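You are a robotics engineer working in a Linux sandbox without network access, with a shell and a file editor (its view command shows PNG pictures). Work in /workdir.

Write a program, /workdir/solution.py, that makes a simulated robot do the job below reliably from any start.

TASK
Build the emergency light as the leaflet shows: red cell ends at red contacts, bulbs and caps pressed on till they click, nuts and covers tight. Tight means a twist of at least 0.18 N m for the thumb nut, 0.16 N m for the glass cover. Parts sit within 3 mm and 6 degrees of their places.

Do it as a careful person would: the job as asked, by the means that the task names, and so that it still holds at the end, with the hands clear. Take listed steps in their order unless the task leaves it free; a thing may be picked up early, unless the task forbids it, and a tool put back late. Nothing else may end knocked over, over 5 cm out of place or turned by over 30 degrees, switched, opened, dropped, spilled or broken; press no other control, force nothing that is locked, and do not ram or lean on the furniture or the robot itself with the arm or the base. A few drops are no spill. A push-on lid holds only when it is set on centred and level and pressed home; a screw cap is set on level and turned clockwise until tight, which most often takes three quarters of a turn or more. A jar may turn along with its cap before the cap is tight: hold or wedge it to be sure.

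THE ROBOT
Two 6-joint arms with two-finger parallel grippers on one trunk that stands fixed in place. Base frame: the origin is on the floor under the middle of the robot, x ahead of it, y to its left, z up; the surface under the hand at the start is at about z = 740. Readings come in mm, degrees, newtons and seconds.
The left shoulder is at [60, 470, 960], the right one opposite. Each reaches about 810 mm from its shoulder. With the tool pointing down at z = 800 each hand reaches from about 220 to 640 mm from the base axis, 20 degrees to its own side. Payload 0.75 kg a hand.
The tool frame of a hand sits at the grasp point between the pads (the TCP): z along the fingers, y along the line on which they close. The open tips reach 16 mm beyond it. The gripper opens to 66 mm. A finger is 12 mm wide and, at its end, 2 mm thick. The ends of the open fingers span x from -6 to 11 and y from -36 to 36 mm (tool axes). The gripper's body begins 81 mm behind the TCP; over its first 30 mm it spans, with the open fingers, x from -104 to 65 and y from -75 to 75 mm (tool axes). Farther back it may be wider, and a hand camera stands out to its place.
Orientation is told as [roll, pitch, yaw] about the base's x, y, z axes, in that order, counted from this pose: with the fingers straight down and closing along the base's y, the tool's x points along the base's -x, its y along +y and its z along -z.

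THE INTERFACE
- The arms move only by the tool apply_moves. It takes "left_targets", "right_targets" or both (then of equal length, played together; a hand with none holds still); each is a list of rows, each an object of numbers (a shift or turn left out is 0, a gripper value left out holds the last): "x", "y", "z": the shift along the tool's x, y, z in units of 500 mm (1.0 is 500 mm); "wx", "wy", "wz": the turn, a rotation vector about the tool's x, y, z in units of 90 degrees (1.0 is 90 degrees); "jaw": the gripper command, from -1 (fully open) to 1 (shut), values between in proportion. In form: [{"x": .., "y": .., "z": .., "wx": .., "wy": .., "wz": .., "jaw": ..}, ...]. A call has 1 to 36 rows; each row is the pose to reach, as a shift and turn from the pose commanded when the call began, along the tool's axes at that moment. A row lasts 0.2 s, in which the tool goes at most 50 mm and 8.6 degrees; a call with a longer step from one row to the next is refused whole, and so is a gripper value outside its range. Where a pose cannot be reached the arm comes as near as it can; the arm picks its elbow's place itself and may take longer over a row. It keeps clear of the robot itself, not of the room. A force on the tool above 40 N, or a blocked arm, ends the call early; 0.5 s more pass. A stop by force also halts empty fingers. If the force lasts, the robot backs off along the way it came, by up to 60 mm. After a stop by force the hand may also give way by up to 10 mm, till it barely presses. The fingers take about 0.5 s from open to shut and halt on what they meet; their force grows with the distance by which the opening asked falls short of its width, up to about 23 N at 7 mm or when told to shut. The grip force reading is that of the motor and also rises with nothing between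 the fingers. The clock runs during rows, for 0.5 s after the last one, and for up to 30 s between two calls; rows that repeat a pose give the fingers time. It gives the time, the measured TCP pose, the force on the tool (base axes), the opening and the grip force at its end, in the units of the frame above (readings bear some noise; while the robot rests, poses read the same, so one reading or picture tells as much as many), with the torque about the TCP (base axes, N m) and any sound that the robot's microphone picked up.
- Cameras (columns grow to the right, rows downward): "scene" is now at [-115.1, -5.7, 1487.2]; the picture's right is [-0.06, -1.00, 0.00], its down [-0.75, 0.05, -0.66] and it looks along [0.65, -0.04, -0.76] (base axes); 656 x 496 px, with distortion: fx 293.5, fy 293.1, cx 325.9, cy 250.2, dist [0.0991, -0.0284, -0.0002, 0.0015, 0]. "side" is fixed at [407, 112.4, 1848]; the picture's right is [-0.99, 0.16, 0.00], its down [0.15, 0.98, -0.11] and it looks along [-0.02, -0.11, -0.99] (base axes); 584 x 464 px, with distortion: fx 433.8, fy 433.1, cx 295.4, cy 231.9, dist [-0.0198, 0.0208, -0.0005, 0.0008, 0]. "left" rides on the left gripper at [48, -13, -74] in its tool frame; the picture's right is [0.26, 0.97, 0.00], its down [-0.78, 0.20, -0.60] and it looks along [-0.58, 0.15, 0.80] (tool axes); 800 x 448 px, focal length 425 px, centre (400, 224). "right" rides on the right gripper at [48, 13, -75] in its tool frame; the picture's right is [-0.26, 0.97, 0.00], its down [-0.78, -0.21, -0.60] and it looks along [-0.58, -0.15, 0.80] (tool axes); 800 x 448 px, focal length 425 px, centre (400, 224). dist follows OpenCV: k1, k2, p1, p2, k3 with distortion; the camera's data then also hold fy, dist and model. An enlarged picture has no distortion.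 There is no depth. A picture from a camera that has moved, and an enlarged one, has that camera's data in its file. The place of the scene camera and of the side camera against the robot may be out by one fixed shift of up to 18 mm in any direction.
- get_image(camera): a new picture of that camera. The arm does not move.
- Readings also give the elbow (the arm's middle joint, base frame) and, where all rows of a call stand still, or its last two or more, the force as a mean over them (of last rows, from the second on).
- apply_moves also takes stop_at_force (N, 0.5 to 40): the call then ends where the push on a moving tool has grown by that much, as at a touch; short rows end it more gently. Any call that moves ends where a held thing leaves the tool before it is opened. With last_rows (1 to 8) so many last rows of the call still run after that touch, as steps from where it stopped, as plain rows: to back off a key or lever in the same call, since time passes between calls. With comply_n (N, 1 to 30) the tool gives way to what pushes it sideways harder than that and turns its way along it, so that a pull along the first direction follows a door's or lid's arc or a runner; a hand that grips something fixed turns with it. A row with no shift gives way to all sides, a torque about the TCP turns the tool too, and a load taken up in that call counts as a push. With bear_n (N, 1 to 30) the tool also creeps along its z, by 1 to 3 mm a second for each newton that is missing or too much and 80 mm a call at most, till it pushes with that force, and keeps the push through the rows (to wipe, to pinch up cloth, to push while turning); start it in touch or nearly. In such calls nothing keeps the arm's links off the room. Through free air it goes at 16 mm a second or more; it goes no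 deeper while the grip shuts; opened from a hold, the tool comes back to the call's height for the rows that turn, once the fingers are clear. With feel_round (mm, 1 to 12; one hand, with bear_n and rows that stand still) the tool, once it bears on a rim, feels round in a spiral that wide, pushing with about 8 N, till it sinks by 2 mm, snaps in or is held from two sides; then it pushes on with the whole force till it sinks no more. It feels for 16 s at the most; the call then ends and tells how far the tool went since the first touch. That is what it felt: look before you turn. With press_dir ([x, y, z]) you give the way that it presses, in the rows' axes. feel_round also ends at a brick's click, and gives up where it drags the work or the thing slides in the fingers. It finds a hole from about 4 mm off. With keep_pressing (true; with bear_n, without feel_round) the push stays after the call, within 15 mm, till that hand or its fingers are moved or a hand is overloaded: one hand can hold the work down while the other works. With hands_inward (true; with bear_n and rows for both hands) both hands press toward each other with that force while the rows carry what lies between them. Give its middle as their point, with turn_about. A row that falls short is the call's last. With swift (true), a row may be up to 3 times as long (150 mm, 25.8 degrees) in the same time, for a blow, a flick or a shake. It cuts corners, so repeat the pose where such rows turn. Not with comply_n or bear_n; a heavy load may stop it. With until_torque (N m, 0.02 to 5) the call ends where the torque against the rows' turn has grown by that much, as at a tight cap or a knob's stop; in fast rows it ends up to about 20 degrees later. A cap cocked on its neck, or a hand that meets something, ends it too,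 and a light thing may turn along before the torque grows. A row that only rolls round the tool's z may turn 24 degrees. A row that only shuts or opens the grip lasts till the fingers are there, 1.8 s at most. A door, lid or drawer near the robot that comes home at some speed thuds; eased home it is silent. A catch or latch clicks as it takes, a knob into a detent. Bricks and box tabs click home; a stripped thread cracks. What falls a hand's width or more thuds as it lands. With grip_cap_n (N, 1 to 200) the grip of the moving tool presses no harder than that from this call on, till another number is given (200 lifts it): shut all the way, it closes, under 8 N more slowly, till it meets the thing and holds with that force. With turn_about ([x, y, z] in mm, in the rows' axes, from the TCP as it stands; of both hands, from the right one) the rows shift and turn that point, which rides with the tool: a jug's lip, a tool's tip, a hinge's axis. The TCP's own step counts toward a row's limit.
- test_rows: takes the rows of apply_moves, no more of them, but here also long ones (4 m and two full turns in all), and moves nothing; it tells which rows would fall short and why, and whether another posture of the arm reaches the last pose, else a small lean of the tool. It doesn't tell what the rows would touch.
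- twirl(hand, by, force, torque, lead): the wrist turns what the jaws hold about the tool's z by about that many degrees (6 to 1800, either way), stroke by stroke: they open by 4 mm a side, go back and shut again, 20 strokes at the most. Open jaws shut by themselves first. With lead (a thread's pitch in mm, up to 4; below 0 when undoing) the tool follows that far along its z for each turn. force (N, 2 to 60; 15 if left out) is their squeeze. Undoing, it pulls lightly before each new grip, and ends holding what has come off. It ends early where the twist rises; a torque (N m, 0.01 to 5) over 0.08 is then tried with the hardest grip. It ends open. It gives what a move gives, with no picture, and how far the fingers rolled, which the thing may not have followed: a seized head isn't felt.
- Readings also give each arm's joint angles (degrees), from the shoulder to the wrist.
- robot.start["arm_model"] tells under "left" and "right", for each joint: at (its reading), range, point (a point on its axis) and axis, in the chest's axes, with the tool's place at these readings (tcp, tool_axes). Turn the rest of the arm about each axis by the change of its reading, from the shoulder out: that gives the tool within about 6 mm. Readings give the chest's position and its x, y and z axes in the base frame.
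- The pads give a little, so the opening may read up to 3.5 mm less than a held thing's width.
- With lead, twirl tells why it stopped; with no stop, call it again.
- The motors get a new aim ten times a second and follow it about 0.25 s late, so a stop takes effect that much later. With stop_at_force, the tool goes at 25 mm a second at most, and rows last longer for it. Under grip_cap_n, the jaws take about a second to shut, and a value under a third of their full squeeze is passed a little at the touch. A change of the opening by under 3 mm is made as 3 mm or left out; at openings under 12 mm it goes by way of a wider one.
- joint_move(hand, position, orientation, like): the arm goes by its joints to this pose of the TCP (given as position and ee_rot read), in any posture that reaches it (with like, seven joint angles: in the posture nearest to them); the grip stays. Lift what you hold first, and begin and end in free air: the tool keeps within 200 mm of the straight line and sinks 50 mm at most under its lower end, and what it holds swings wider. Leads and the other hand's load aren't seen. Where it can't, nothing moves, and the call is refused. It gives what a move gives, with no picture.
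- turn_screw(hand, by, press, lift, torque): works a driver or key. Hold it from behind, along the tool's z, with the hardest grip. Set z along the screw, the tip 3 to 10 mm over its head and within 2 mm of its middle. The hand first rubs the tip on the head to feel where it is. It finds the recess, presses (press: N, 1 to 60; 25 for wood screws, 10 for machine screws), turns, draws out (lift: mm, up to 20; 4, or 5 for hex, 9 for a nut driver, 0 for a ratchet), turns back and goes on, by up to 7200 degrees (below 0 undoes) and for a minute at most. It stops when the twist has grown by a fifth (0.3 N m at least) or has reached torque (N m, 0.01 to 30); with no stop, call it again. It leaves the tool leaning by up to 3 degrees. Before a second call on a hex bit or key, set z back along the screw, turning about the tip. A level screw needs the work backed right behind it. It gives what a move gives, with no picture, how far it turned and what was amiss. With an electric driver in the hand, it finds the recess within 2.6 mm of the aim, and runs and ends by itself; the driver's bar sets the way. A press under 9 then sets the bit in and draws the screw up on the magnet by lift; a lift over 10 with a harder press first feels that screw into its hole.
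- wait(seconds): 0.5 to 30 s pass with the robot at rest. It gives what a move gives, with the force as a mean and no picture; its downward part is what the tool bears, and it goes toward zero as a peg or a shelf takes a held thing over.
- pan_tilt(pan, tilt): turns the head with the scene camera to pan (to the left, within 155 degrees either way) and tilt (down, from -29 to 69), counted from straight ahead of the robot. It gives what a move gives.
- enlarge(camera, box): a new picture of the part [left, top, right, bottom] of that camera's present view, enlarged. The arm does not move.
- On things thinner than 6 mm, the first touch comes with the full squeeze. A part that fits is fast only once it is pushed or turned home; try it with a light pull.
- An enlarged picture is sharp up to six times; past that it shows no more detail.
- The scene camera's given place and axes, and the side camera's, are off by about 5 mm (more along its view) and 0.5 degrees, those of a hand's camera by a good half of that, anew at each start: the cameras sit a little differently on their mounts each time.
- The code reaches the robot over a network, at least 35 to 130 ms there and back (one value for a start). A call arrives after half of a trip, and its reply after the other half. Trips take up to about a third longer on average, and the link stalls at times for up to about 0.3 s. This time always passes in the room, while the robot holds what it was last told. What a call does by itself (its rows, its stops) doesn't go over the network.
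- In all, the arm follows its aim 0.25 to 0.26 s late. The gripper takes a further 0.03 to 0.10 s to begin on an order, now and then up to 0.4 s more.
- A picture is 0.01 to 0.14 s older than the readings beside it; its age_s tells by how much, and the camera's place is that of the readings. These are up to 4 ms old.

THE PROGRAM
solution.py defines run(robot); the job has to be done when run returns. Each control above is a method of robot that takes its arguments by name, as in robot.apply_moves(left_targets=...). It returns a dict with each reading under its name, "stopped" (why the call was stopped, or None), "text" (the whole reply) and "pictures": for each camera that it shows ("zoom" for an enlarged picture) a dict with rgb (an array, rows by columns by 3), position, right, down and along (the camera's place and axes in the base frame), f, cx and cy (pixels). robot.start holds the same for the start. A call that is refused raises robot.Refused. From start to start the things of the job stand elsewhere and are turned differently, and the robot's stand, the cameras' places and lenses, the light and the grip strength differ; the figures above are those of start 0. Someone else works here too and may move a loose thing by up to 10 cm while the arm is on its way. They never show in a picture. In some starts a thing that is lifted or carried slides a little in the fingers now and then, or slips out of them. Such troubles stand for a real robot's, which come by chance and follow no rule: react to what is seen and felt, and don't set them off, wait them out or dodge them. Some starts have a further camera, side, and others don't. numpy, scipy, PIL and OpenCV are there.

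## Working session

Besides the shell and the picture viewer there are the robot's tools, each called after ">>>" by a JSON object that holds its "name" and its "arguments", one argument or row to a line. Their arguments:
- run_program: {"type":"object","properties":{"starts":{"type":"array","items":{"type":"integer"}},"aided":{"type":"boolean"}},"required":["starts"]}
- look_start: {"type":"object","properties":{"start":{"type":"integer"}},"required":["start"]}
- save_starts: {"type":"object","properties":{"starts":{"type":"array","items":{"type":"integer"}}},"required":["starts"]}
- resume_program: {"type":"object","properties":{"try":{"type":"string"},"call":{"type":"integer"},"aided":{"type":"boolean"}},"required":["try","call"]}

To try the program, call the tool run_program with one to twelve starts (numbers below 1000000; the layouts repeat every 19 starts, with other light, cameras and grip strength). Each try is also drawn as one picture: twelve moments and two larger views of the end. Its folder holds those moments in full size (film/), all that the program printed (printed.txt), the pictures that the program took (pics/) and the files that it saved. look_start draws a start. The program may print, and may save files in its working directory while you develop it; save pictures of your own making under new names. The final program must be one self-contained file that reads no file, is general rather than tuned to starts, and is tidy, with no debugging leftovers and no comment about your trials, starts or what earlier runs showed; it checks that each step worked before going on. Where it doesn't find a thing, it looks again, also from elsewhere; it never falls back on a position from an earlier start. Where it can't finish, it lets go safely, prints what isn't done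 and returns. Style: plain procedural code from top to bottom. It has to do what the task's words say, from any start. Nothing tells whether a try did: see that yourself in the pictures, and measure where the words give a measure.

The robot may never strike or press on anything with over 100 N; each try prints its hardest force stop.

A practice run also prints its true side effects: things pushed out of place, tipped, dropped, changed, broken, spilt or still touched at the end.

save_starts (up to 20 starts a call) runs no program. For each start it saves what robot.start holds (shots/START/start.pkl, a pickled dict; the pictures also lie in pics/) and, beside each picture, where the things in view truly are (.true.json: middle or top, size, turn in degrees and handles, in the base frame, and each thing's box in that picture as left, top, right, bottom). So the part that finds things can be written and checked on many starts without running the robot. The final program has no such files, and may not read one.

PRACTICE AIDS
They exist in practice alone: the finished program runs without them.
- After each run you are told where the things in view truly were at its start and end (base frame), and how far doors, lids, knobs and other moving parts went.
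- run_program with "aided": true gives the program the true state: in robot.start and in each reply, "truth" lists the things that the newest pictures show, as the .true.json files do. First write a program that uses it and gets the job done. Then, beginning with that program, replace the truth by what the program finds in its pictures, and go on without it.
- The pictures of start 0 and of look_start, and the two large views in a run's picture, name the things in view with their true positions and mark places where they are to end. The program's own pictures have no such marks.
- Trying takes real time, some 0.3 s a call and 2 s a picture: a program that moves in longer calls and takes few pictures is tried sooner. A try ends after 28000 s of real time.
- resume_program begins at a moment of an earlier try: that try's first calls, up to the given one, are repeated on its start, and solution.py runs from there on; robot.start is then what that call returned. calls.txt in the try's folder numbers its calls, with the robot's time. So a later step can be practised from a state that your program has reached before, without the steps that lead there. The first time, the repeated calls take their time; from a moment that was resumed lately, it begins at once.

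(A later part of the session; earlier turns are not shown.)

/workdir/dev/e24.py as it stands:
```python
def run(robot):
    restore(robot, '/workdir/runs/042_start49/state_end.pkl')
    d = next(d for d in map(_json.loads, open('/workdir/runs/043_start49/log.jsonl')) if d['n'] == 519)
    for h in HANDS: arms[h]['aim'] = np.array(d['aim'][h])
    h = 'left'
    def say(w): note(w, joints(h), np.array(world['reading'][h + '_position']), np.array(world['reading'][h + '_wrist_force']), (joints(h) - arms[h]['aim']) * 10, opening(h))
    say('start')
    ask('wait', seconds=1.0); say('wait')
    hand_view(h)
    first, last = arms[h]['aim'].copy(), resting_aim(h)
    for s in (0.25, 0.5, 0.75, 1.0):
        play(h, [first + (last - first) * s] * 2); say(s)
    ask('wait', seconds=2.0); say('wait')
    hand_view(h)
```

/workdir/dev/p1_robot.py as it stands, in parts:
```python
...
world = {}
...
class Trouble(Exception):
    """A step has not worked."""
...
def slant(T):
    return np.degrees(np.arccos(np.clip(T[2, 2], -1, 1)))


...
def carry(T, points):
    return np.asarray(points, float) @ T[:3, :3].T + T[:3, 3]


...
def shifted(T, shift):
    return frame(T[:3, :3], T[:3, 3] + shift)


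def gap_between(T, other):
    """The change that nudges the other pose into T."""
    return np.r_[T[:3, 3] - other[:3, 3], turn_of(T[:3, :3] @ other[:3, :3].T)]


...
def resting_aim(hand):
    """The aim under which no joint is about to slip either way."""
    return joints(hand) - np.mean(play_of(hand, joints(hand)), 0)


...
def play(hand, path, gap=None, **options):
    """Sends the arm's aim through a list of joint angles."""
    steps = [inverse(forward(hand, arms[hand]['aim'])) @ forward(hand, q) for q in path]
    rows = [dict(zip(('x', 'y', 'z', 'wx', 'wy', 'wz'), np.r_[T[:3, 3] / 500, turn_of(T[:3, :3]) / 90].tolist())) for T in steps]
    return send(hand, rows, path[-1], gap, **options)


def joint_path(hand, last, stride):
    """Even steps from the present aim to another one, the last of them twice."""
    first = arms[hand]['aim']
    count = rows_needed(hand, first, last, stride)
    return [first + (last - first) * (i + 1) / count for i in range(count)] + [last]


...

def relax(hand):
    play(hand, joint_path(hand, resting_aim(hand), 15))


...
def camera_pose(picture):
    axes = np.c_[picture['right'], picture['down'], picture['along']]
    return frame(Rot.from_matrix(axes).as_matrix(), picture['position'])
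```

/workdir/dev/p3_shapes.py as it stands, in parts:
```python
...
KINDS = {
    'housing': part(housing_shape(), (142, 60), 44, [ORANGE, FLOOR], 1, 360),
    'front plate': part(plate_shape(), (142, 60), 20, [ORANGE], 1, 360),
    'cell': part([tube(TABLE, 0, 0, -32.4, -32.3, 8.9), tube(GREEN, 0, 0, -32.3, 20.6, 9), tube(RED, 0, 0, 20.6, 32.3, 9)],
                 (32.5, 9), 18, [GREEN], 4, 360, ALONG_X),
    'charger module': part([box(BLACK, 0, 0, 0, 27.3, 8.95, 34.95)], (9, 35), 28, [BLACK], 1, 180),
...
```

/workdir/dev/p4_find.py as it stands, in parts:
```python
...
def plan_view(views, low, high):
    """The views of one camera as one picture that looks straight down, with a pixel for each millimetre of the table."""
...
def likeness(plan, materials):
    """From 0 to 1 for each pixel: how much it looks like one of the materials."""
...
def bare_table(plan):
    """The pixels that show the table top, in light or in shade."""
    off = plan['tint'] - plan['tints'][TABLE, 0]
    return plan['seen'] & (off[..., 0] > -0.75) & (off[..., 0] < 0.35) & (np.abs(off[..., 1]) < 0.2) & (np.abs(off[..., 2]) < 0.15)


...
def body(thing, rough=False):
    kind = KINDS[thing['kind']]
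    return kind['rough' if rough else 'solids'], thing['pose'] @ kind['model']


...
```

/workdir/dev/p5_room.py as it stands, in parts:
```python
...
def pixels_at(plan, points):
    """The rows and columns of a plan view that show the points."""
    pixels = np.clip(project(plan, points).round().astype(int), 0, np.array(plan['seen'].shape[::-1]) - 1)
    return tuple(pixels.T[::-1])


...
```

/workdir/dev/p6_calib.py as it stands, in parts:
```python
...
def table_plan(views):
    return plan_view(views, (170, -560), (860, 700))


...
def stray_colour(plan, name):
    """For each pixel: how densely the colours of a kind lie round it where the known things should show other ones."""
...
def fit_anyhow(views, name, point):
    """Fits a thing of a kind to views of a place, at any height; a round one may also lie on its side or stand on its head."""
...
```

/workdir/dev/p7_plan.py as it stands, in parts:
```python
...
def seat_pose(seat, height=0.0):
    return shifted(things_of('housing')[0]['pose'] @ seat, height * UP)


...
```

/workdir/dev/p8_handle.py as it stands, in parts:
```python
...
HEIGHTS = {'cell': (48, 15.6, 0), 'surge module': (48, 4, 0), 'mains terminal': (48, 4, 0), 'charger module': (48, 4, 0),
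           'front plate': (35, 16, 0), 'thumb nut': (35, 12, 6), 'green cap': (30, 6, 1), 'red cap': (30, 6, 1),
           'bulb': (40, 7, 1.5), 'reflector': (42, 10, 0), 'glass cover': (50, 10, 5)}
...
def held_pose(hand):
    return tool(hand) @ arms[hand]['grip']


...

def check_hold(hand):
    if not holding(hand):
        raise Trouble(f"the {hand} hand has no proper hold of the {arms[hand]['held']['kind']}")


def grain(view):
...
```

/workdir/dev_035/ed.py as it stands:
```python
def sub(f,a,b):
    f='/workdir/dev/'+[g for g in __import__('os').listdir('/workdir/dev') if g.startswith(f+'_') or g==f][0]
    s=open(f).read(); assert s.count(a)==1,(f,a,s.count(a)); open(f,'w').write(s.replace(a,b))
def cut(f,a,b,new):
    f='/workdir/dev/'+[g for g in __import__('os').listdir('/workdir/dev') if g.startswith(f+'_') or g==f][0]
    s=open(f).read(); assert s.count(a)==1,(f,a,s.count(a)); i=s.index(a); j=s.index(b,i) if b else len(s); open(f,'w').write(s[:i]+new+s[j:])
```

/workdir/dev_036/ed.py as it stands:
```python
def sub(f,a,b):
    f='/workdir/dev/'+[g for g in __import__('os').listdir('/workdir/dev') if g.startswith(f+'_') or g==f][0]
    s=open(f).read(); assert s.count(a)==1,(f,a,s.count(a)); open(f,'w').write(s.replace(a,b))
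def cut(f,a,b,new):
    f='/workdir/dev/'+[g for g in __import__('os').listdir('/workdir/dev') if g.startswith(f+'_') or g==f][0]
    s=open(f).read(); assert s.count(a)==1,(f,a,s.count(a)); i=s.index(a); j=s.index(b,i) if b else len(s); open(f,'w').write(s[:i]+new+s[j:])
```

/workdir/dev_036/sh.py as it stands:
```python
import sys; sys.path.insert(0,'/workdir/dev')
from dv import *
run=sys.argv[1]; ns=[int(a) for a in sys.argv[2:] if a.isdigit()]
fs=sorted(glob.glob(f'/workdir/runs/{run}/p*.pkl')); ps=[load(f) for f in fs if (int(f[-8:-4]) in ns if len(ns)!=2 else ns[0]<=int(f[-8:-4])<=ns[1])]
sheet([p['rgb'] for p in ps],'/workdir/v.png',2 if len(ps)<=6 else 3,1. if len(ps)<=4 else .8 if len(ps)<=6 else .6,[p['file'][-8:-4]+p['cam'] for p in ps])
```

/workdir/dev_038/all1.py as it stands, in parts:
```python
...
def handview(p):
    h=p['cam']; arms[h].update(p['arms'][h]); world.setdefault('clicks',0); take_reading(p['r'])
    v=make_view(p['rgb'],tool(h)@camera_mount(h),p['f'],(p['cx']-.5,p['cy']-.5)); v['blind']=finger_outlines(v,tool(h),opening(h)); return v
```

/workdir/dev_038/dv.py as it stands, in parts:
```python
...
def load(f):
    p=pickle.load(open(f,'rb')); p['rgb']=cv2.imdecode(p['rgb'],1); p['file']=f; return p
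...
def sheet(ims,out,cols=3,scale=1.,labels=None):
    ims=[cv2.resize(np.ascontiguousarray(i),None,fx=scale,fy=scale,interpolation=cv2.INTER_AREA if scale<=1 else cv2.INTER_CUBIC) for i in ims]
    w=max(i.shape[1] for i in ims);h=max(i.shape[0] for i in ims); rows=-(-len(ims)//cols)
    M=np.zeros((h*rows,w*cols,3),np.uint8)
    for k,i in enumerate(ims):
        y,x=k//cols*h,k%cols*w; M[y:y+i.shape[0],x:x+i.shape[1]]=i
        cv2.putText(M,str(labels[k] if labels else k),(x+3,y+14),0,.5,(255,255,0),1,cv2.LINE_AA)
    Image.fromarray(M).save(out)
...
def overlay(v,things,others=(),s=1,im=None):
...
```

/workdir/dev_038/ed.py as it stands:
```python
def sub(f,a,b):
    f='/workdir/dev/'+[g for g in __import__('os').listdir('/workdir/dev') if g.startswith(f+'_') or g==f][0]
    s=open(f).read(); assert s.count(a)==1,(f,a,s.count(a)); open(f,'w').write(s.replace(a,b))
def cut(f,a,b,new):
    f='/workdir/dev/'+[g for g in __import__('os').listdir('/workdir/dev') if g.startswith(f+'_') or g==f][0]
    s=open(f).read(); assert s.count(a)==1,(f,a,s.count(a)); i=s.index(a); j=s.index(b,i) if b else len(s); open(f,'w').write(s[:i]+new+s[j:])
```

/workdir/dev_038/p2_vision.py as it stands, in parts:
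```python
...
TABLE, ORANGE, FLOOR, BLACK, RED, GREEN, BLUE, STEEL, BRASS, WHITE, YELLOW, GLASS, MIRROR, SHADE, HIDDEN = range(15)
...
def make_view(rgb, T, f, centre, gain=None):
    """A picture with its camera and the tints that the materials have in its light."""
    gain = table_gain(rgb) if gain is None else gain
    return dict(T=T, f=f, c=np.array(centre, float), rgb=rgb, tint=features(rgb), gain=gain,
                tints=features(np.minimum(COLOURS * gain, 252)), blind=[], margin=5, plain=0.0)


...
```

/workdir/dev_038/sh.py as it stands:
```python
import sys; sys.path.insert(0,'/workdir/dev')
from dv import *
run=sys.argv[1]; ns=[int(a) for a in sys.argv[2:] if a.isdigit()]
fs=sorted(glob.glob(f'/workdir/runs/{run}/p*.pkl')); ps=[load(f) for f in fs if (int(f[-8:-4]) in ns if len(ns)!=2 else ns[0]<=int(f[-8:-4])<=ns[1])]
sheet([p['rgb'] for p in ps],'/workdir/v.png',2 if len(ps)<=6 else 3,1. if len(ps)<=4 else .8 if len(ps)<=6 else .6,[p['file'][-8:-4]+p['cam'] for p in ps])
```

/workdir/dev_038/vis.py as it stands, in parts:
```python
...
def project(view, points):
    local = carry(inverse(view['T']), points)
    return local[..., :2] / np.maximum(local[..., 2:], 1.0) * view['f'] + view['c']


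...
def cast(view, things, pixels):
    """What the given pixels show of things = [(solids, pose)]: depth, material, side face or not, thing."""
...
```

```bash
cd /workdir && cat dev/p6*.py
```

```text
# ---------------------------------------------------------------- trimming the arms and cameras

TRIM_SPREAD = np.array([1, 1, 1, 3, 3, 3, 5, 5, 5, 3, 3, 3, 0.4, 0.4, 0.4])


def attitude(yaw, tilt=0.0, lean=0.0):
    """Fingers down, then leant about the tool's x, tilted about its y and turned about the vertical."""
    return turn(z=yaw) @ turn(y=tilt) @ turn(x=lean) @ FINGERS_DOWN


def look_pose(hand, point, R, distance):
    """The pose in which the hand's camera has the point just above the middle of its picture."""
    mount = camera_mount(hand)
    return frame(R, point - R @ (mount[:3, :3] @ (0, -0.12 * distance, distance) + mount[:3, 3]))


def varied_looks(hand, points, count):
    """Poses that look at the points with the joints as different as can be."""
    poses = [look_pose(hand, point, attitude(yaw, tilt, lean), distance) for point in points for yaw in range(-180, 180, 30)
             for tilt in (-20, 0, 25) for lean in (-25, 0, 25) for distance in (215, 290)]
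    poses = [T for T in poses if T[2, 3] > 865 and T[0, 3] > 260 and reachable(hand, T) and hand_clearance(T, 66) > 20]
    if not poses:
        return []
    angles = np.array([joints_for(hand, T) for T in poses]) / (20, 30, 40, 25, 25, 70)
    chosen = [np.linalg.norm(angles - angles.mean(0), axis=1).argmin()]
    while len(chosen) < count:
        chosen.append(np.linalg.norm(angles[:, None] - angles[chosen], axis=2).min(1).argmax())
    return [poses[i] for i in chosen[:1] + sorted(chosen[1:], key=lambda i: angles[i, 5])]


def sight(view, thing, doubt):
    """Fits a large thing freely to one view in which it may be off by so many pixels; gives pose, share of edges and weights."""
    solids, T = body(thing)
    tries = [shift_search(view, solids, nudged(T, (0, 0, 0, 0, 0, yaw)), (), doubt, doubt / 18) for yaw in (-4, 0, 4)]
    T, quality, firmness = fit([view], solids, max(tries, key=lambda t: t[0])[1], (), (30, 30, 30, 6, 6, 6), (16, 12, 8, 5, 3, 3))
    spread = np.linalg.inv(firmness + 1e-4 * np.eye(6)) + np.diag([0.6] * 3 + [0.2] * 3) ** 2
    return T, quality, np.linalg.cholesky(np.linalg.inv(spread)).T


def solve_trims(sightings, landmarks, guesses):
    """Sets the trims of both arms and the places of the landmarks so that all sightings agree; gives each one's misfit."""
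    def unpack(values):
        trims = dict(zip(HANDS, values[:30].reshape(2, 15) * TRIM_SPREAD))
        common = np.r_[values[30:32] * 12, 0, 0, 0, values[32]]
        return trims, [nudged(T, common + (4 * x, 4 * y, 0, 0, 0, yaw)) for T, (x, y, yaw) in zip(guesses, values[33:].reshape(-1, 3))]

    def misfit(values):
        trims, poses = unpack(values)
        return np.concatenate([weights @ gap_between(true_pose(hand, q, trims[hand]) @ camera_mount(hand, trims[hand]) @ seen, poses[number])
                               for hand, q, number, seen, weights in sightings] + [values])
    result = least_squares(misfit, np.zeros(33 + 3 * len(landmarks)), loss='soft_l1', f_scale=2.5, xtol=1e-4)
    trims, poses = unpack(result.x)
    for hand in HANDS:
        arms[hand]['trim'] = trims[hand]
    for thing, T in zip(landmarks, poses):
        thing['pose'] = T
    return np.linalg.norm(result.fun[:6 * len(sightings)].reshape(-1, 6), axis=1)


def calibrate():
    """Each hand looks at the housing and the plate from many sides; that tells where its fingers and camera truly are."""
    landmarks = things_of('housing') + things_of('front plate')
    guesses, sightings = [thing['pose'] for thing in landmarks], []
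    for hand in HANDS:
        points = [thing['pose'][:3, 3] + (0, 50 * SIDE[hand], 15) for thing in landmarks]
        for T in varied_looks(hand, points, 9):
            try:
                go(hand, T)
            except Trouble:
                continue
            view = hand_view(hand)
            known = sum(sighting[0] == hand for sighting in sightings)
            for number, thing in enumerate(landmarks):
                seen, quality, weights = sight(view, thing, 120 if known < 2 else 60)
                note('sight', hand, number, quality, gap_between(seen, thing['pose']))
                if quality > 0.6:
                    sightings.append((hand, joints(hand), number, inverse(view['T']) @ seen, weights))
            if sightings:
                misfits = solve_trims(sightings, landmarks, guesses)
        park(hand)
    if min(sum(sighting[0] == hand for sighting in sightings) for hand in HANDS) < 5:
        raise Trouble('the hands have not seen the housing and the plate well enough')
    note('misfits', misfits, [arms[hand]['trim'] for hand in HANDS])
    solve_trims([sighting for sighting, misfit in zip(sightings, misfits) if misfit < 8], landmarks, guesses)


def table_plan(views):
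    return plan_view(views, (170, -560), (860, 700))


def trim_all():
    """Finds the housing and the plate, and trims the arms and the scene camera by them."""
    for hand in HANDS:
        park(hand)
    plan = table_plan(scene_views())
    world['things'] = recognise(plan, ['housing', 'front plate'], [])
    if len(world['things']) < 2:
        raise Trouble('the housing or the front plate is not in sight')
    world['stand'] = dict(things_of('front plate')[0])
    map_room(plan)
    seen = [thing['pose'][:3, 3] for thing in world['things']]
    for thing in world['things']:
        thing['pose'] = levelled(thing['pose'], TABLE_Z + STAND_Z * (thing['kind'] == 'front plate'))
    calibrate()
    world['scene_shift'] = np.mean([thing['pose'][:3, 3] - place for thing, place in zip(world['things'], seen)], 0)
    world['stand'] = dict(things_of('front plate')[0])
    things_of('housing')[0]['seat'] = np.eye(4)


def get_bearings():
    """Trims the robot; if that fails, it turns its head and looks again."""
    for pan in (12, -12):
        try:
            return trim_all()
        except Trouble as trouble:
            print(f'Trying again: {trouble}.')
            ask('pan_tilt', pan=pan, tilt=48)
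            world['scene'] = ask('get_image', camera='scene')['pictures']['scene']
    trim_all()


# ---------------------------------------------------------------- keeping track of the things

def levelled(T, z=None):
    """The pose made level, unless it clearly isn't."""
    return level(T[0, 3], T[1, 3], T[2, 3] if z is None else z, heading(T)) if slant(T) < 9 else T


def forget(thing):
    world['things'] = [other for other in world['things'] if other is not thing]
    world['misses'].append(thing)


def support():
    """The housing, or the plate once it covers the housing."""
    return [thing for thing in things_of('housing') + things_of('front plate') if 'seat' in thing][-1]


def move_work(pose):
    """Notes a new pose of the support, and of all that goes with it."""
    T = pose @ inverse(support()['seat'])
    for thing in built():
        thing['pose'] = T @ thing['seat']


def find_work(view, pivot, yaws, doubt):
    """Searches a view for the support, turned about a point and shifted by up to so many pixels; gives its pose and the share of edges."""
    base, start, tries, fits = support(), support()['pose'], [], []
    for yaw in yaws:
        move_work(frame(turn(z=yaw), pivot) @ frame(p=-pivot) @ start)
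        tries.append(shift_search(view, *body(base), neighbours(base, built()), doubt, doubt / 18, 140))
    for _, pose in sorted(tries, key=lambda found: -found[0])[:3]:
        move_work(pose)
        fits.append(refit([view], base, built(), (6, 6, 2, 0.6, 0.6, 3), (10, 7, 5, 3)))
    move_work(start)
    return max(fits, key=lambda found: found[1])


def gone(plan, thing):
    """Whether a plan view shows bare table where a thing was."""
    column, row = project(plan, thing['pose'][:3, 3]).astype(int)
    return 0 <= row < plan['seen'].shape[0] and 0 <= column < plan['seen'].shape[1] and bare_table(plan)[row, column]


def survey():
    """Looks the table over with the scene camera, and notes anew where the things are."""
    for hand in HANDS:
        park(hand)
    plan, base = table_plan(scene_views()), support()
    _, quality = refit([plan], base, built(), (3, 3, 3, 0.3, 0.3, 1), (4, 3))
    note('survey work', quality)
    if quality < 0.6:
        pose, better = max((find_work(plan, base['pose'][:3, 3], range(-60, 61, 5), doubt) for doubt in (45, 110)), key=lambda found: found[1])
        note('refound', better, gap_between(pose, base['pose']))
        if better > max(quality + 0.1, 0.5):
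            move_work(levelled(pose, TABLE_Z + base['seat'][2, 3]))
    earlier = [thing for thing in world['things'] if 'seat' not in thing and not thing.get('astray')]
    known = [thing for thing in world['things'] if 'seat' in thing or thing.get('astray')]
    world['things'] = known + recognise(plan, KINDS, known)
    for thing in earlier:
        for other in things_of(thing['kind']):
            if 'tries' in thing and 'seat' not in other and overlap(thing, other):
                other['tries'] = thing['tries']
        if not gone(plan, thing) and len(things_of(thing['kind'])) < KINDS[thing['kind']]['count']:
            if not any(overlap(thing, other) for other in world['things'] if 'seat' not in other):
                world['things'].append(thing)
    map_room(plan)
    note('survey', [(thing['kind'][:3] + thing['kind'][-3:], thing['pose'][:2, 3].round(), thing.get('score', 0)) for thing in world['things'] if 'seat' not in thing])


def stray_colour(plan, name):
    """For each pixel: how densely the colours of a kind lie round it where the known things should show other ones."""
    size = plan['seen'].shape[::-1]
    pixels = np.stack(np.meshgrid(*(np.linspace(2, length - 3, length // 4) for length in size)), -1)
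    expected = cast(plan, [body(thing) for thing in world['things']], pixels.reshape(-1, 2))[1].reshape(pixels.shape[:2])
    own = likeness(plan, KINDS[name]['keys']) * ~bare_table(plan)
    for material in np.unique(expected):
        own = own * (1 - likeness(plan, [material]) * cv2.resize(cv2.dilate((expected == material).astype(np.float32), np.ones((3, 3))), size))
    inner, outer = (cv2.GaussianBlur(own.astype(np.float32), (0, 0), min(share * min(KINDS[name]['half']), 60)) for share in (0.7, 2))
    return inner - outer


def agreement(view, solids, T, others):
    """From 0 to 1: how well a view shows the edges of a shape, and its colours between them."""
    T, quality, _ = fit([view], solids, T, others, (1.5, 1.5, 1.5, 1, 1, 1), (4, 3), spacing=3.0)
    corners = project(view, carry(T, outline(solids, (0, 0, 0), 10)[0]))
    pixels = np.stack(np.meshgrid(*np.linspace(corners.min(0), corners.max(0), 30).T), -1).reshape(-1, 2)
    _, material, _, owner = cast(view, [(solids, T)] + others, pixels)
    off = (((sample(view['tint'], pixels[:, None]) - view['tints'][material]) / (0.4, 0.22, 0.22)) ** 2).sum(2).min(1)
    own = (owner == 0) & (material != HIDDEN)
    return quality * np.sum(1 / (1 + off[own] ** 2 / 4)) / (own.sum() + 10)


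def fit_anyhow(views, name, point):
    """Fits a thing of a kind to views of a place, at any height; a round one may also lie on its side or stand on its head."""
    kind, is_round = KINDS[name], KINDS[name]['solids'][:, 0].all()
    grid = point * (1, 1, 0) + np.mgrid[-48:49:3, -48:49:3, TABLE_Z + 8:TABLE_Z + 105:3].reshape(3, -1).T
    plans = [plan_view([view], point[:2] - 150, point[:2] + 150) for view in views]
    middle = grid[sum(stray_colour(plan, name)[pixels_at(plan, grid)] for plan in plans).argmax()]
    others, spread, fits, found = neighbours(dict(kind=name, pose=frame(p=middle)), world['things']), (9, 9, 9, 20, 20, 20), [], []
    for polar in range(0, 181, 30) if is_round else [0]:
        for yaw in np.linspace(0, 360, int(12 * np.sin(np.radians(polar))) + 1 if is_round else 24, endpoint=False):
            R = turn(z=yaw) @ turn(y=polar)
            T = frame(R, middle - R @ carry(inverse(kind['model']), kind['height'] / 2 * UP))
            fits.append(fit(views, kind['solids'], T, others, spread, (20, 14, 9, 5), spacing=7.0))
    for T, _, _ in sorted(fits, key=lambda result: -result[1])[:12]:
        T = fit(views, kind['solids'], T, others, spread, (7, 4, 3), spacing=3.0)[0]
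        if is_round:
            T = frame(turn(z=np.degrees(np.arctan2(T[1, 2], T[0, 2]))) @ turn(y=slant(T)), T[:3, 3])
        scores = [agreement(view, kind['solids'], T, others) for view in views]
        evidence = np.sqrt([len(visible_edges(view, kind['solids'], T, others)[0]) for view in views]) @ scores
        found.append((evidence, np.mean(scores), levelled(T @ inverse(kind['model']))))
    world['scored'] = [dict(kind=name, pose=p, score=e / 10) for e, s, p in found]
    _, score, pose = max(found, key=lambda result: result[0])
    return dict(kind=name, pose=pose, score=score, examined=True, astray=slant(pose) > 9 or pose[2, 3] > TABLE_Z + 8)


def looks_at(point, count):
    """Brings the nearer hand to so many sides of a point, and gives its view from each."""
    hand = min(HANDS, key=lambda hand: np.linalg.norm(point - SHOULDER[hand]))
    make_way(hand)
    for T in varied_looks(hand, [point], count):
        go(hand, T, 66)
        yield hand_view(hand)


def examine(name, point):
    """Looks closely for a thing that may have fallen or toppled at a place; tells whether it is there."""
    views = list(looks_at(point, 4))
    thing = fit_anyhow(views, name, point) if views else dict(score=0)
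    note('examined', name, point, thing['score'], *((thing['pose'][:3, 3], slant(thing['pose'])) if views else ()))
    if thing['score'] > 0.25:
        world['things'].append(thing)
    return thing['score'] > 0.25


def suspects(plan, name):
    """The places where a plan view shows the colours of a missing thing, the likeliest first."""
    density, room = stray_colour(plan, name) * table_top(plan), world['room']
    rows, columns = np.nonzero((density >= cv2.dilate(density, np.ones((61, 61)))) & (density > 0.12))
    points = on_level(plan, np.c_[columns, rows], TABLE_Z + 30)
    lost = [miss['pose'][:2, 3] for miss in world['misses'] if miss['kind'] == name]
    away = np.linalg.norm(points[:, :2] - lost[-1], axis=1) if lost else 0
    promise = density[rows, columns] / (1 + (away / 150) ** 2) * ~room['tall'][pixels_at(room['plan'], points)]
    return points[np.argsort(-promise)[:np.sum(promise > 0.07)]]


def search(name):
    """Looks for a missing thing: where the scene camera shows its colours, and then with the hands' cameras all over the table."""
    room, tried = world['room'], list(suspects(world['room']['plan'], name)[:3])
    if any(examine(name, point) for point in tried):
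        return
    unexplained = cv2.blur((~room['bare'] & ~room['tall']).astype(np.float32), (160, 160))
    points = [np.array((x, y, TABLE_Z)) for x in (280, 460, 640) for y in (-380, -190, 0, 190, 380, 570)]
    for point in sorted(points, key=lambda point: -unexplained[pixels_at(room['plan'], point)]):
        count = len(things_of(name))
        plans = [plan_view([view], point[:2] - 190, point[:2] + 190) for view in looks_at(point, 2)]
        for plan in plans:
            world['things'] += recognise(plan, KINDS, world['things'])
        note('search', point, len(world['things']))
        if len(things_of(name)) > count:
            return
        for place in [place for plan in plans for place in suspects(plan, name)[:1]]:
            if all(np.linalg.norm(place - other) > 50 for other in tried):
                tried.append(place)
                if examine(name, place):
                    return
    raise Trouble(f'a {name} is not in sight')
```

```bash
cd /workdir && sed -n 1,75p dev/p2_vision.py; cat dev/t30.py; cat dev/t58.py; python dev/sh.py 043_start49 539 557
```

```text
# ---------------------------------------------------------------- fitting shapes to pictures

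# Materials, with their usual colours on a face that looks up and on one that looks sideways.
TABLE, ORANGE, FLOOR, BLACK, RED, GREEN, BLUE, STEEL, BRASS, WHITE, YELLOW, GLASS, MIRROR, SHADE, HIDDEN = range(15)
COLOURS = np.array([
    [(75, 130, 175), (60, 105, 145)], [(225, 165, 55), (150, 98, 30)], [(175, 175, 172), (120, 120, 118)],
    [(42, 42, 42), (24, 24, 26)], [(205, 48, 42), (150, 32, 28)], [(50, 160, 65), (35, 115, 45)],
    [(48, 72, 175), (22, 38, 105)], [(200, 200, 205), (120, 115, 110)], [(225, 185, 70), (105, 95, 30)],
    [(215, 215, 210), (150, 152, 152)], [(215, 195, 50), (150, 135, 35)], [(75, 88, 85), (60, 70, 68)],
    [(70, 115, 160), (70, 115, 160)], [(40, 50, 60), (40, 55, 72)], [(30, 30, 30), (30, 30, 30)]], np.float32)


def box(material, x, y, z0, z1, half_x, half_y):
    return (0, x, y, z0, z1, half_x, half_y, material)


def tube(material, x, y, z0, z1, outer, inner=0.0):
    return (1, x, y, z0, z1, outer, inner, material)


def features(rgb):
    """Brightness and two hues, such that exposure shifts only the first."""
    c = np.log(np.asarray(rgb, np.float32) + 14)
    return np.stack([c.mean(-1) * 0.8, c[..., 0] - c[..., 1], c[..., 1] - c[..., 2]], -1)


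def table_gain(rgb):
    """How bright a picture is, and how it is tinged, judged by the blue table top."""
    small = rgb[::4, ::4].reshape(-1, 3).astype(float) + 1
    red, green, blue = small.T
    table = small[(blue > 70) & (blue > 1.12 * green) & (green > 1.2 * red) & (blue < 1.75 * green) & (green < 2.6 * red)]
    if len(table) < 150:
        return np.ones(3)
    gain = np.median(table[table[:, 1] >= np.percentile(table[:, 1], 30)], 0) / COLOURS[TABLE, 0]
    return gain[1] * (gain / gain[1]) ** 0.5


def make_view(rgb, T, f, centre, gain=None):
    """A picture with its camera and the tints that the materials have in its light."""
    gain = table_gain(rgb) if gain is None else gain
    return dict(T=T, f=f, c=np.array(centre, float), rgb=rgb, tint=features(rgb), gain=gain,
                tints=features(np.minimum(COLOURS * gain, 252)), blind=[], margin=5, plain=0.0)


def project(view, points):
    local = carry(inverse(view['T']), points)
    return local[..., :2] / np.maximum(local[..., 2:], 1.0) * view['f'] + view['c']


def rays(view, pixels):
    flat = (np.asarray(pixels, float) - view['c']) / view['f']
    return np.concatenate([flat, np.ones(flat.shape[:-1] + (1,))], -1) @ view['T'][:3, :3].T


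def on_level(view, pixels, z):
    """The points at height z that the pixels show."""
    D, eye = rays(view, pixels), view['T'][:3, 3]
    return eye + D * (z - eye[2]) / np.minimum(D[..., 2:], -0.05)


def cast(view, things, pixels):
    """What the given pixels show of things = [(solids, pose)]: depth, material, side face or not, thing."""
    D0 = rays(view, pixels)
    depth = np.full(len(D0), np.inf)
    material, side, owner = np.full(len(D0), TABLE), np.zeros(len(D0), int), np.full(len(D0), -1)
    for number, (solids, T) in enumerate(things):
        eye, D = carry(inverse(T), view['T'][:3, 3]), D0 @ T[:3, :3] + 1e-12
        flat = D[:, 0] ** 2 + D[:, 1] ** 2
        for is_round, x, y, z0, z1, a, b, stuff in solids:
            ox, oy = eye[0] - x, eye[1] - y
            ta, tb = (z0 - eye[2]) / D[:, 2], (z1 - eye[2]) / D[:, 2]
            cap_in, cap_out = np.minimum(ta, tb), np.maximum(ta, tb)
            if is_round:
exec(open('/workdir/dev/all1.py').read())
def state(run,p):
    n,w,a=pickle.load(open(f"/workdir/runs/{run}/state_{p['tag'].split()[0]}.pkl",'rb')); world.update(w); return w
def inhand(run,n):
    p=load(f'/workdir/runs/{run}/p{n:04d}.pkl'); state(run,p); v=handview(p); h=p['cam']; th=arms[h]['held']; th['pose']=held_pose(h)
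    oth=built()
    P,q=refit([v],th,oth,(2,2,1,1.5,1.5,1.5),(14,9,5,3),spacing=3.)
    g=gap_between(inverse(tool(h))@P,arms[h]['grip']); print(run,n,v['gain'],q,g)
    im=overlay(v,[body(dict(th,pose=P))],[body(o) for o in oth],s=2); c=(project(v,carry(P,(0,0,10)))*2).astype(int)
    im=cv2.copyMakeBorder(im,200,200,200,200,0); return im[c[1]:c[1]+400,c[0]:c[0]+400],'%s %d %.2f'%(run[-2:],n,q)
if __name__=='__main__':
    o=[inhand(a.split(':')[0],int(a.split(':')[1])) for a in sys.argv[1:]]
    sheet([i for i,_ in o],'/workdir/v.png',4,labels=[l for _,l in o])
exec(open('/workdir/dev/t30.py').read().split("if __name__")[0])
def note(*a): pass
def sc(run,a,b,name,lost,rm=None):
    ps=[load(f) for f in sorted(glob.glob(f'/workdir/runs/{run}/p*.pkl')) if a<=int(f[-8:-4])<=b]; st=ps[-1]; ps=[p for p in ps if p['cam']=='scene']; state(run,st); world['things']=st['things']
    if rm:
        for t in list(world['things']):
            if t['kind']==name and 'astray' in t: forget(t)
    world['misses']=[dict(kind=name,pose=level(*lost,740))] if lost else []
    pl=table_plan([make_view(p['rgb'],shifted(camera_pose(p),world['scene_shift']),p['f'],(p['cx']-.5,p['cy']-.5)) for p in ps]); map_room(pl)
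    d=stray_colour(pl,name); S=suspects(pl,name); print(run,name,[(s[:2].round().tolist(),round(float(d[pixels_at(pl,s)]),2)) for s in S]); return pl
sc('037_start55',845,852,'glass cover',(423,35)); sc('037_start55',845,852,'glass cover',None)
sc('037_start45',263,272,'thumb nut',(330,335)); sc('037_start45',263,272,'thumb nut',None)
for k in ('glass cover','thumb nut','bulb','reflector','cell','green cap'): sc('039_start49',419,424,k,None,True)
```

View /workdir/v.png

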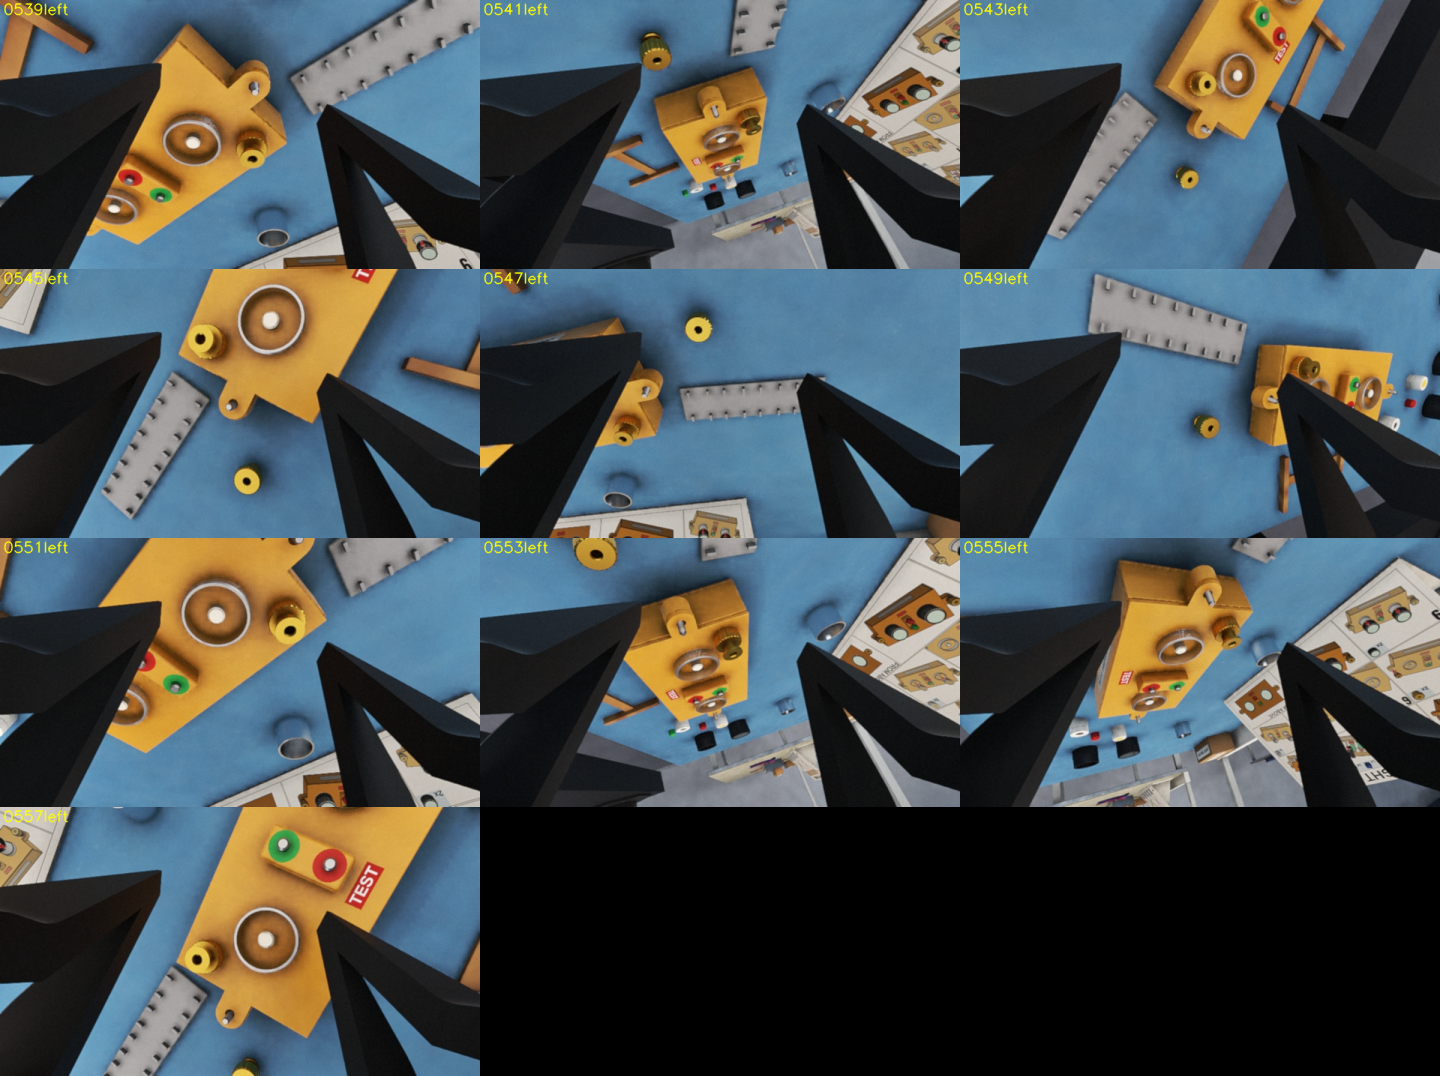

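```bash
cd /workdir && export OMP_NUM_THREADS=1 && cat dev/all1.py && cat dev/t60.py | head -30 && cat > dev/t64.py <<'E'
exec(open('/workdir/dev/t30.py').read().split("if __name__")[0])
def note(*a): pass
run='043_start49'
n,w,a=pickle.load(open('/workdir/runs/042_start49/state_end.pkl','rb')); world.update(w)
def stray2(plan, name):
    size = plan['seen'].shape[::-1]
    pixels = np.stack(np.meshgrid(*(np.linspace(2, length - 3, length // 4) for length in size)), -1)
    expected = cast(plan, [body(thing) for thing in world['things']], pixels.reshape(-1, 2))[1].reshape(pixels.shape[:2])
    own = likeness(plan, KINDS[name]['keys']) * ~bare_table(plan)
    for material in np.unique(expected):
        there=cv2.resize(cv2.dilate((expected == material).astype(np.float32), np.ones((3, 3))), size)
        like=likeness(plan, [material])
        usual=np.median(plan['tint'][...,1][like*there>0.8]) if (like*there>0.8).any() else 0
        if material==ORANGE: like=like*np.clip(1-(usual-plan['tint'][...,1]-0.04)/0.06,0,1)
        own = own * (1 - like * there)
    inner, outer = (cv2.GaussianBlur(own.astype(np.float32), (0, 0), min(share * min(KINDS[name]['half']), 60)) for share in (0.7, 2))
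    return inner - outer, own
ims=[]
ps=[load(f'/workdir/runs/{run}/p{n:04d}.pkl') for n in (531,532,533)]
world['things']=load(f'/workdir/runs/{run}/p0539.pkl')['things']
pl=table_plan([make_view(p['rgb'],shifted(camera_pose(p),world['scene_shift']),p['f'],(p['cx']-.5,p['cy']-.5)) for p in ps])
pls=[pl]+[plan_view([handview(load(f'/workdir/runs/{run}/p{n:04d}.pkl'))],np.array([320,-60]),np.array([620,240])) for n in (539,541,543,545,551,553)]
for pl in pls:
    d,own=stray2(pl,'thumb nut'); d0=stray_colour(pl,'thumb nut'); px=pixels_at(pl,np.array([469,89,800.]))
    print(d0[px],d0.max(),d[px],d.max())
    r,c=px; cut=lambda im: cv2.copyMakeBorder(im,100,100,100,100,0)[r:r+200,c:c+200]
    ims+=[cut(pl['rgb']),cut(np.dstack([own*255]*3).astype(np.uint8))]
sheet(ims,'/workdir/v.png',6)
E
python dev/t64.py
```

```text
import pickle,glob,json,os,time,sys
for _f in sorted(glob.glob('/workdir/dev/p[0-9]_*.py')): exec(compile(open(_f).read(),_f,'exec'))
exec(open("/workdir/dev/dv.py").read())
def note(*a): print(*a)
np.set_printoptions(precision=2,suppress=True,linewidth=200)
TR5={'left':np.r_[-0.22,0.07,-0.45,0.64,-0.25,-2.78,-3,-.2,-1.6,-2.4,1.9,1.2,0,0,0],'right':np.r_[0.67,0.27,0.14,-2.48,1.98,2.51,7.2,2.6,-1.8,-4.9,-1.6,-2.0,0,0,0]}
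def truths(s):
    th={}
    for f in glob.glob(f'/workdir/shots/{s%19}/pics/*.true.json'):
        for t in json.load(open(f))['things']: th[(t['name'],)+tuple(t['centre'])]=t
    return list(th.values())
def oldview(p,trim):
    h=p['cam']; world['reading']=p['r']; arms[h].update(trim=trim[h],mount=inverse(read_pose(h))@camera_pose(p))
    return make_view(p['rgb'],tool(h)@camera_mount(h),p['f'],(p['cx']-.5,p['cy']-.5))
_ov=oldview
def oldview(p,trim):
    v=_ov(p,trim); v['blind']=finger_outlines(v,tool(p['cam']),opening(p['cam'])); return v
def sceneviews(P): return [make_view(p['rgb'],camera_pose(p),p['f'],(p['cx']-.5,p['cy']-.5)) for p in P if p['cam']=='scene']
def handview(p):
    h=p['cam']; arms[h].update(p['arms'][h]); world.setdefault('clicks',0); take_reading(p['r'])
    v=make_view(p['rgb'],tool(h)@camera_mount(h),p['f'],(p['cx']-.5,p['cy']-.5)); v['blind']=finger_outlines(v,tool(h),opening(h)); return v
exec(open('/workdir/dev/t57.py').read().split("if __name__=='__main__':\n    ims")[0])
ims=[]
for ns,name in (((356,358,360,363),'glass cover'),((400,402,404,407),'thumb nut'),((445,447,449,452),'bulb')): ims+=case('042_start49',ns,name)
ims+=case('041_start55',(858,860,862,864),'glass cover',False,(397.7,15.7,770))
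ims+=case('040_start45',(277,279,281,284),'thumb nut',False,(369,372,770))
ims+=case('039_start49',(340,342,345),'glass cover')
sheet(ims,'/workdir/v.png',8,1.1)
0.043849237 0.16105802 0.05994565 0.16105802
-0.004986331 0.13325478 0.12615459 0.37106073
0.105040684 0.19567418 0.122351274 0.3527716
-0.01511699 0.12010197 0.19490796 0.26892483
0.05295597 0.16734333 0.28658524 0.37547755
0.026478022 0.15367071 0.22102231 0.38088205
0.11502376 0.17485504 0.119656295 0.23430166
```

View /workdir/v.png

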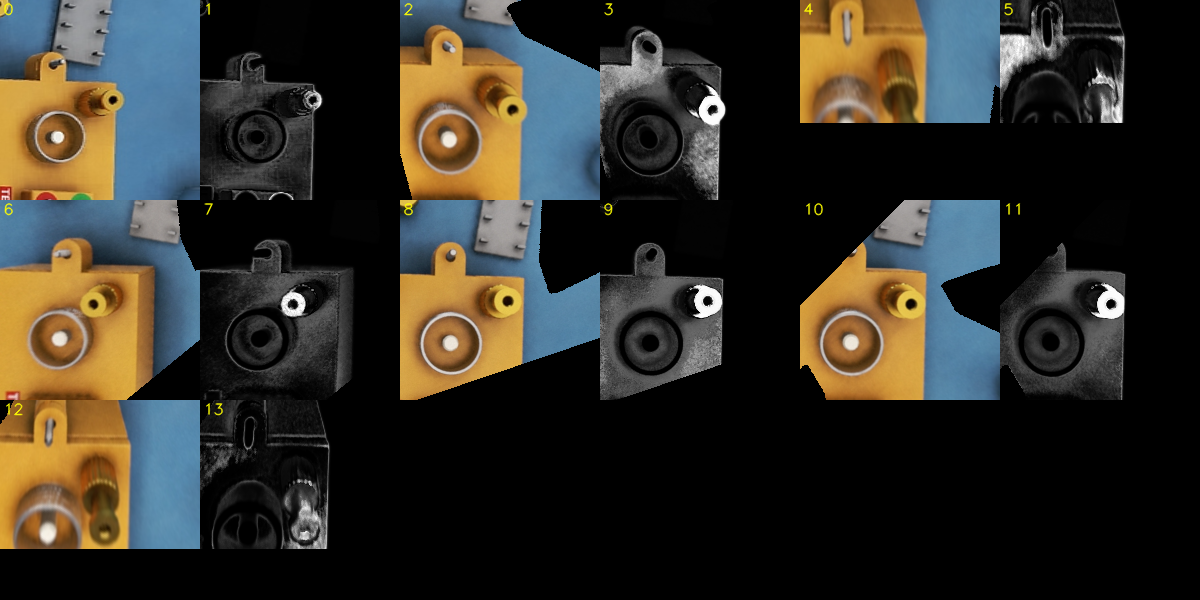

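```bash
cd /workdir && export OMP_NUM_THREADS=1 && python - <<'E'
exec(open('/workdir/dev/ed.py').read())
sub('p6',"""        own = own * (1 - likeness(plan, [material]) * cv2.resize(cv2.dilate((expected == material).astype(np.float32), np.ones((3, 3))), size))
""","""        explained = likeness(plan, [material]) * cv2.resize(cv2.dilate((expected == material).astype(np.float32), np.ones((3, 3))), size)
        if material == ORANGE and BRASS in KINDS[name]['keys'] and explained.max() > 0.8:  # brass is only a little yellower
            explained = explained * np.clip((plan['tint'][..., 1] - np.median(plan['tint'][explained > 0.8, 1]) + 0.11) / 0.06, 0, 1)
        own = own * (1 - explained)
""")
sub('p1',"""def relax(hand):
    play(hand, joint_path(hand, resting_aim(hand), 15))""","""def relax(hand):
    \"\"\"Takes the push off the tool; slowly, or the hand would jump.\"\"\"
    play(hand, joint_path(hand, resting_aim(hand), 3))""")
sub('p8',"""    check_hold(hand)
    thing['snug'] = bool(stiff)""","""    check_hold(hand)
    if gap_between(held_pose(hand), seat_pose(thing['seat']))[2] > HEIGHTS[thing['kind']][2] + 4.8:
        del thing['seat']
        raise Trouble(f"the {thing['kind']} has missed its thread")
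    thing['snug'] = bool(stiff)""")
E
cat dev/t57.py; cat > dev/t65.py <<'E'
exec(open('/workdir/dev/t30.py').read().split("if __name__")[0])
def note(*a): pass
run='043_start49'
n,w,a=pickle.load(open('/workdir/runs/042_start49/state_end.pkl','rb')); world.update(w)
ims=[]
for ns,pt in (((539,541,543,545),(444.7,102.6,770)),((551,553,555,557),(466.8,45.6,770))):
    ps=[load(f'/workdir/runs/{run}/p{n:04d}.pkl') for n in ns]; world['things']=ps[0]['things']; vs=[handview(p) for p in ps]
    t=fit_anyhow(vs,'thumb nut',np.array(pt)); print(t['score'],t['pose'][:3,3],slant(t['pose']),[(round(s['score'],2),round(slant(s['pose']))) for s in world['scored']])
    for v in vs:
        im=overlay(v,[body(t)],[],s=2); c=(project(v,carry(t['pose'],(0,0,10)))*2).astype(int); ims.append(cv2.copyMakeBorder(im,100,100,100,100,0)[c[1]:c[1]+200,c[0]:c[0]+200])
sheet(ims,'/workdir/v.png',4,1.3)
E
python dev/t65.py
```

```text
exec(open('/workdir/dev/t30.py').read().split("if __name__")[0])
def note(*a): pass
def case(run,ns,name,drop=True,point=None,truth=None):
    ps=[load(f'/workdir/runs/{run}/p{n:04d}.pkl') for n in ns]; state(run,ps[0]); views=[handview(p) for p in ps]; world['things']=ps[0]['things']
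    if drop:
        th=[t for t in things_of(name) if 'astray' in t][0]; forget(th); point=carry(th['pose'],(0,0,KINDS[name]['height']/2))+(15,-12,0)
    t0=time.time(); f=fit_anyhow(views,name,np.array(point,float)); print(run,name,'%.1fs'%(time.time()-t0))
    seen=[]
    for s in sorted(world['scored'],key=lambda s:-s['score']):
        ax=(s['pose']@KINDS[name]['model'])[:3,2]
        if all(ax@o<0.97 for o in seen): seen.append(ax); print('   %.2f'%s['score'],carry(s['pose'],(0,0,KINDS[name]['height']/2)).round(1),ax)
    ims=[]
    for v in views:
        im=overlay(v,[body(f)],neighbours(f,world['things']),s=1); c=project(v,carry(f['pose'],(0,0,KINDS[name]['height']/2))).astype(int); im=cv2.copyMakeBorder(im,200,200,200,200,0); c=np.clip(c,-100,(900,548)); ims.append(im[c[1]+110:c[1]+290,c[0]+110:c[0]+290])
    return ims
if __name__=='__main__':
    ims=[]
    for ns,name in (((340,342,345),'glass cover'),((364,366,369),'thumb nut'),((389,391,394),'bulb'),((412,414,416),'reflector')): ims+=case('039_start49',ns,name)
    sheet(ims,'/workdir/v.png',6,1.3)
0.1773965120461095 [461.32  89.35 818.9 ] 151.55884533808785 [(np.float64(0.29), 152), (np.float64(0.34), 177), (np.float64(0.39), 152), (np.float64(0.24), 133), (np.float64(0.37), 131), (np.float64(0.29), 131), (np.float64(0.26), 127), (np.float64(0.29), 62), (np.float64(0.23), 122), (np.float64(0.27), 131), (np.float64(0.26), 93), (np.float64(0.25), 156)]
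0.1599595227777586 [470.47  85.26 821.73] 171.70974031164832 [(np.float64(0.35), 157), (np.float64(0.41), 172), (np.float64(0.4), 157), (np.float64(0.3), 158), (np.float64(0.32), 131), (np.float64(0.28), 132), (np.float64(0.22), 152), (np.float64(0.28), 34), (np.float64(0.24), 97), (np.float64(0.24), 67), (np.float64(0.24), 130), (np.float64(0.21), 120)]
```

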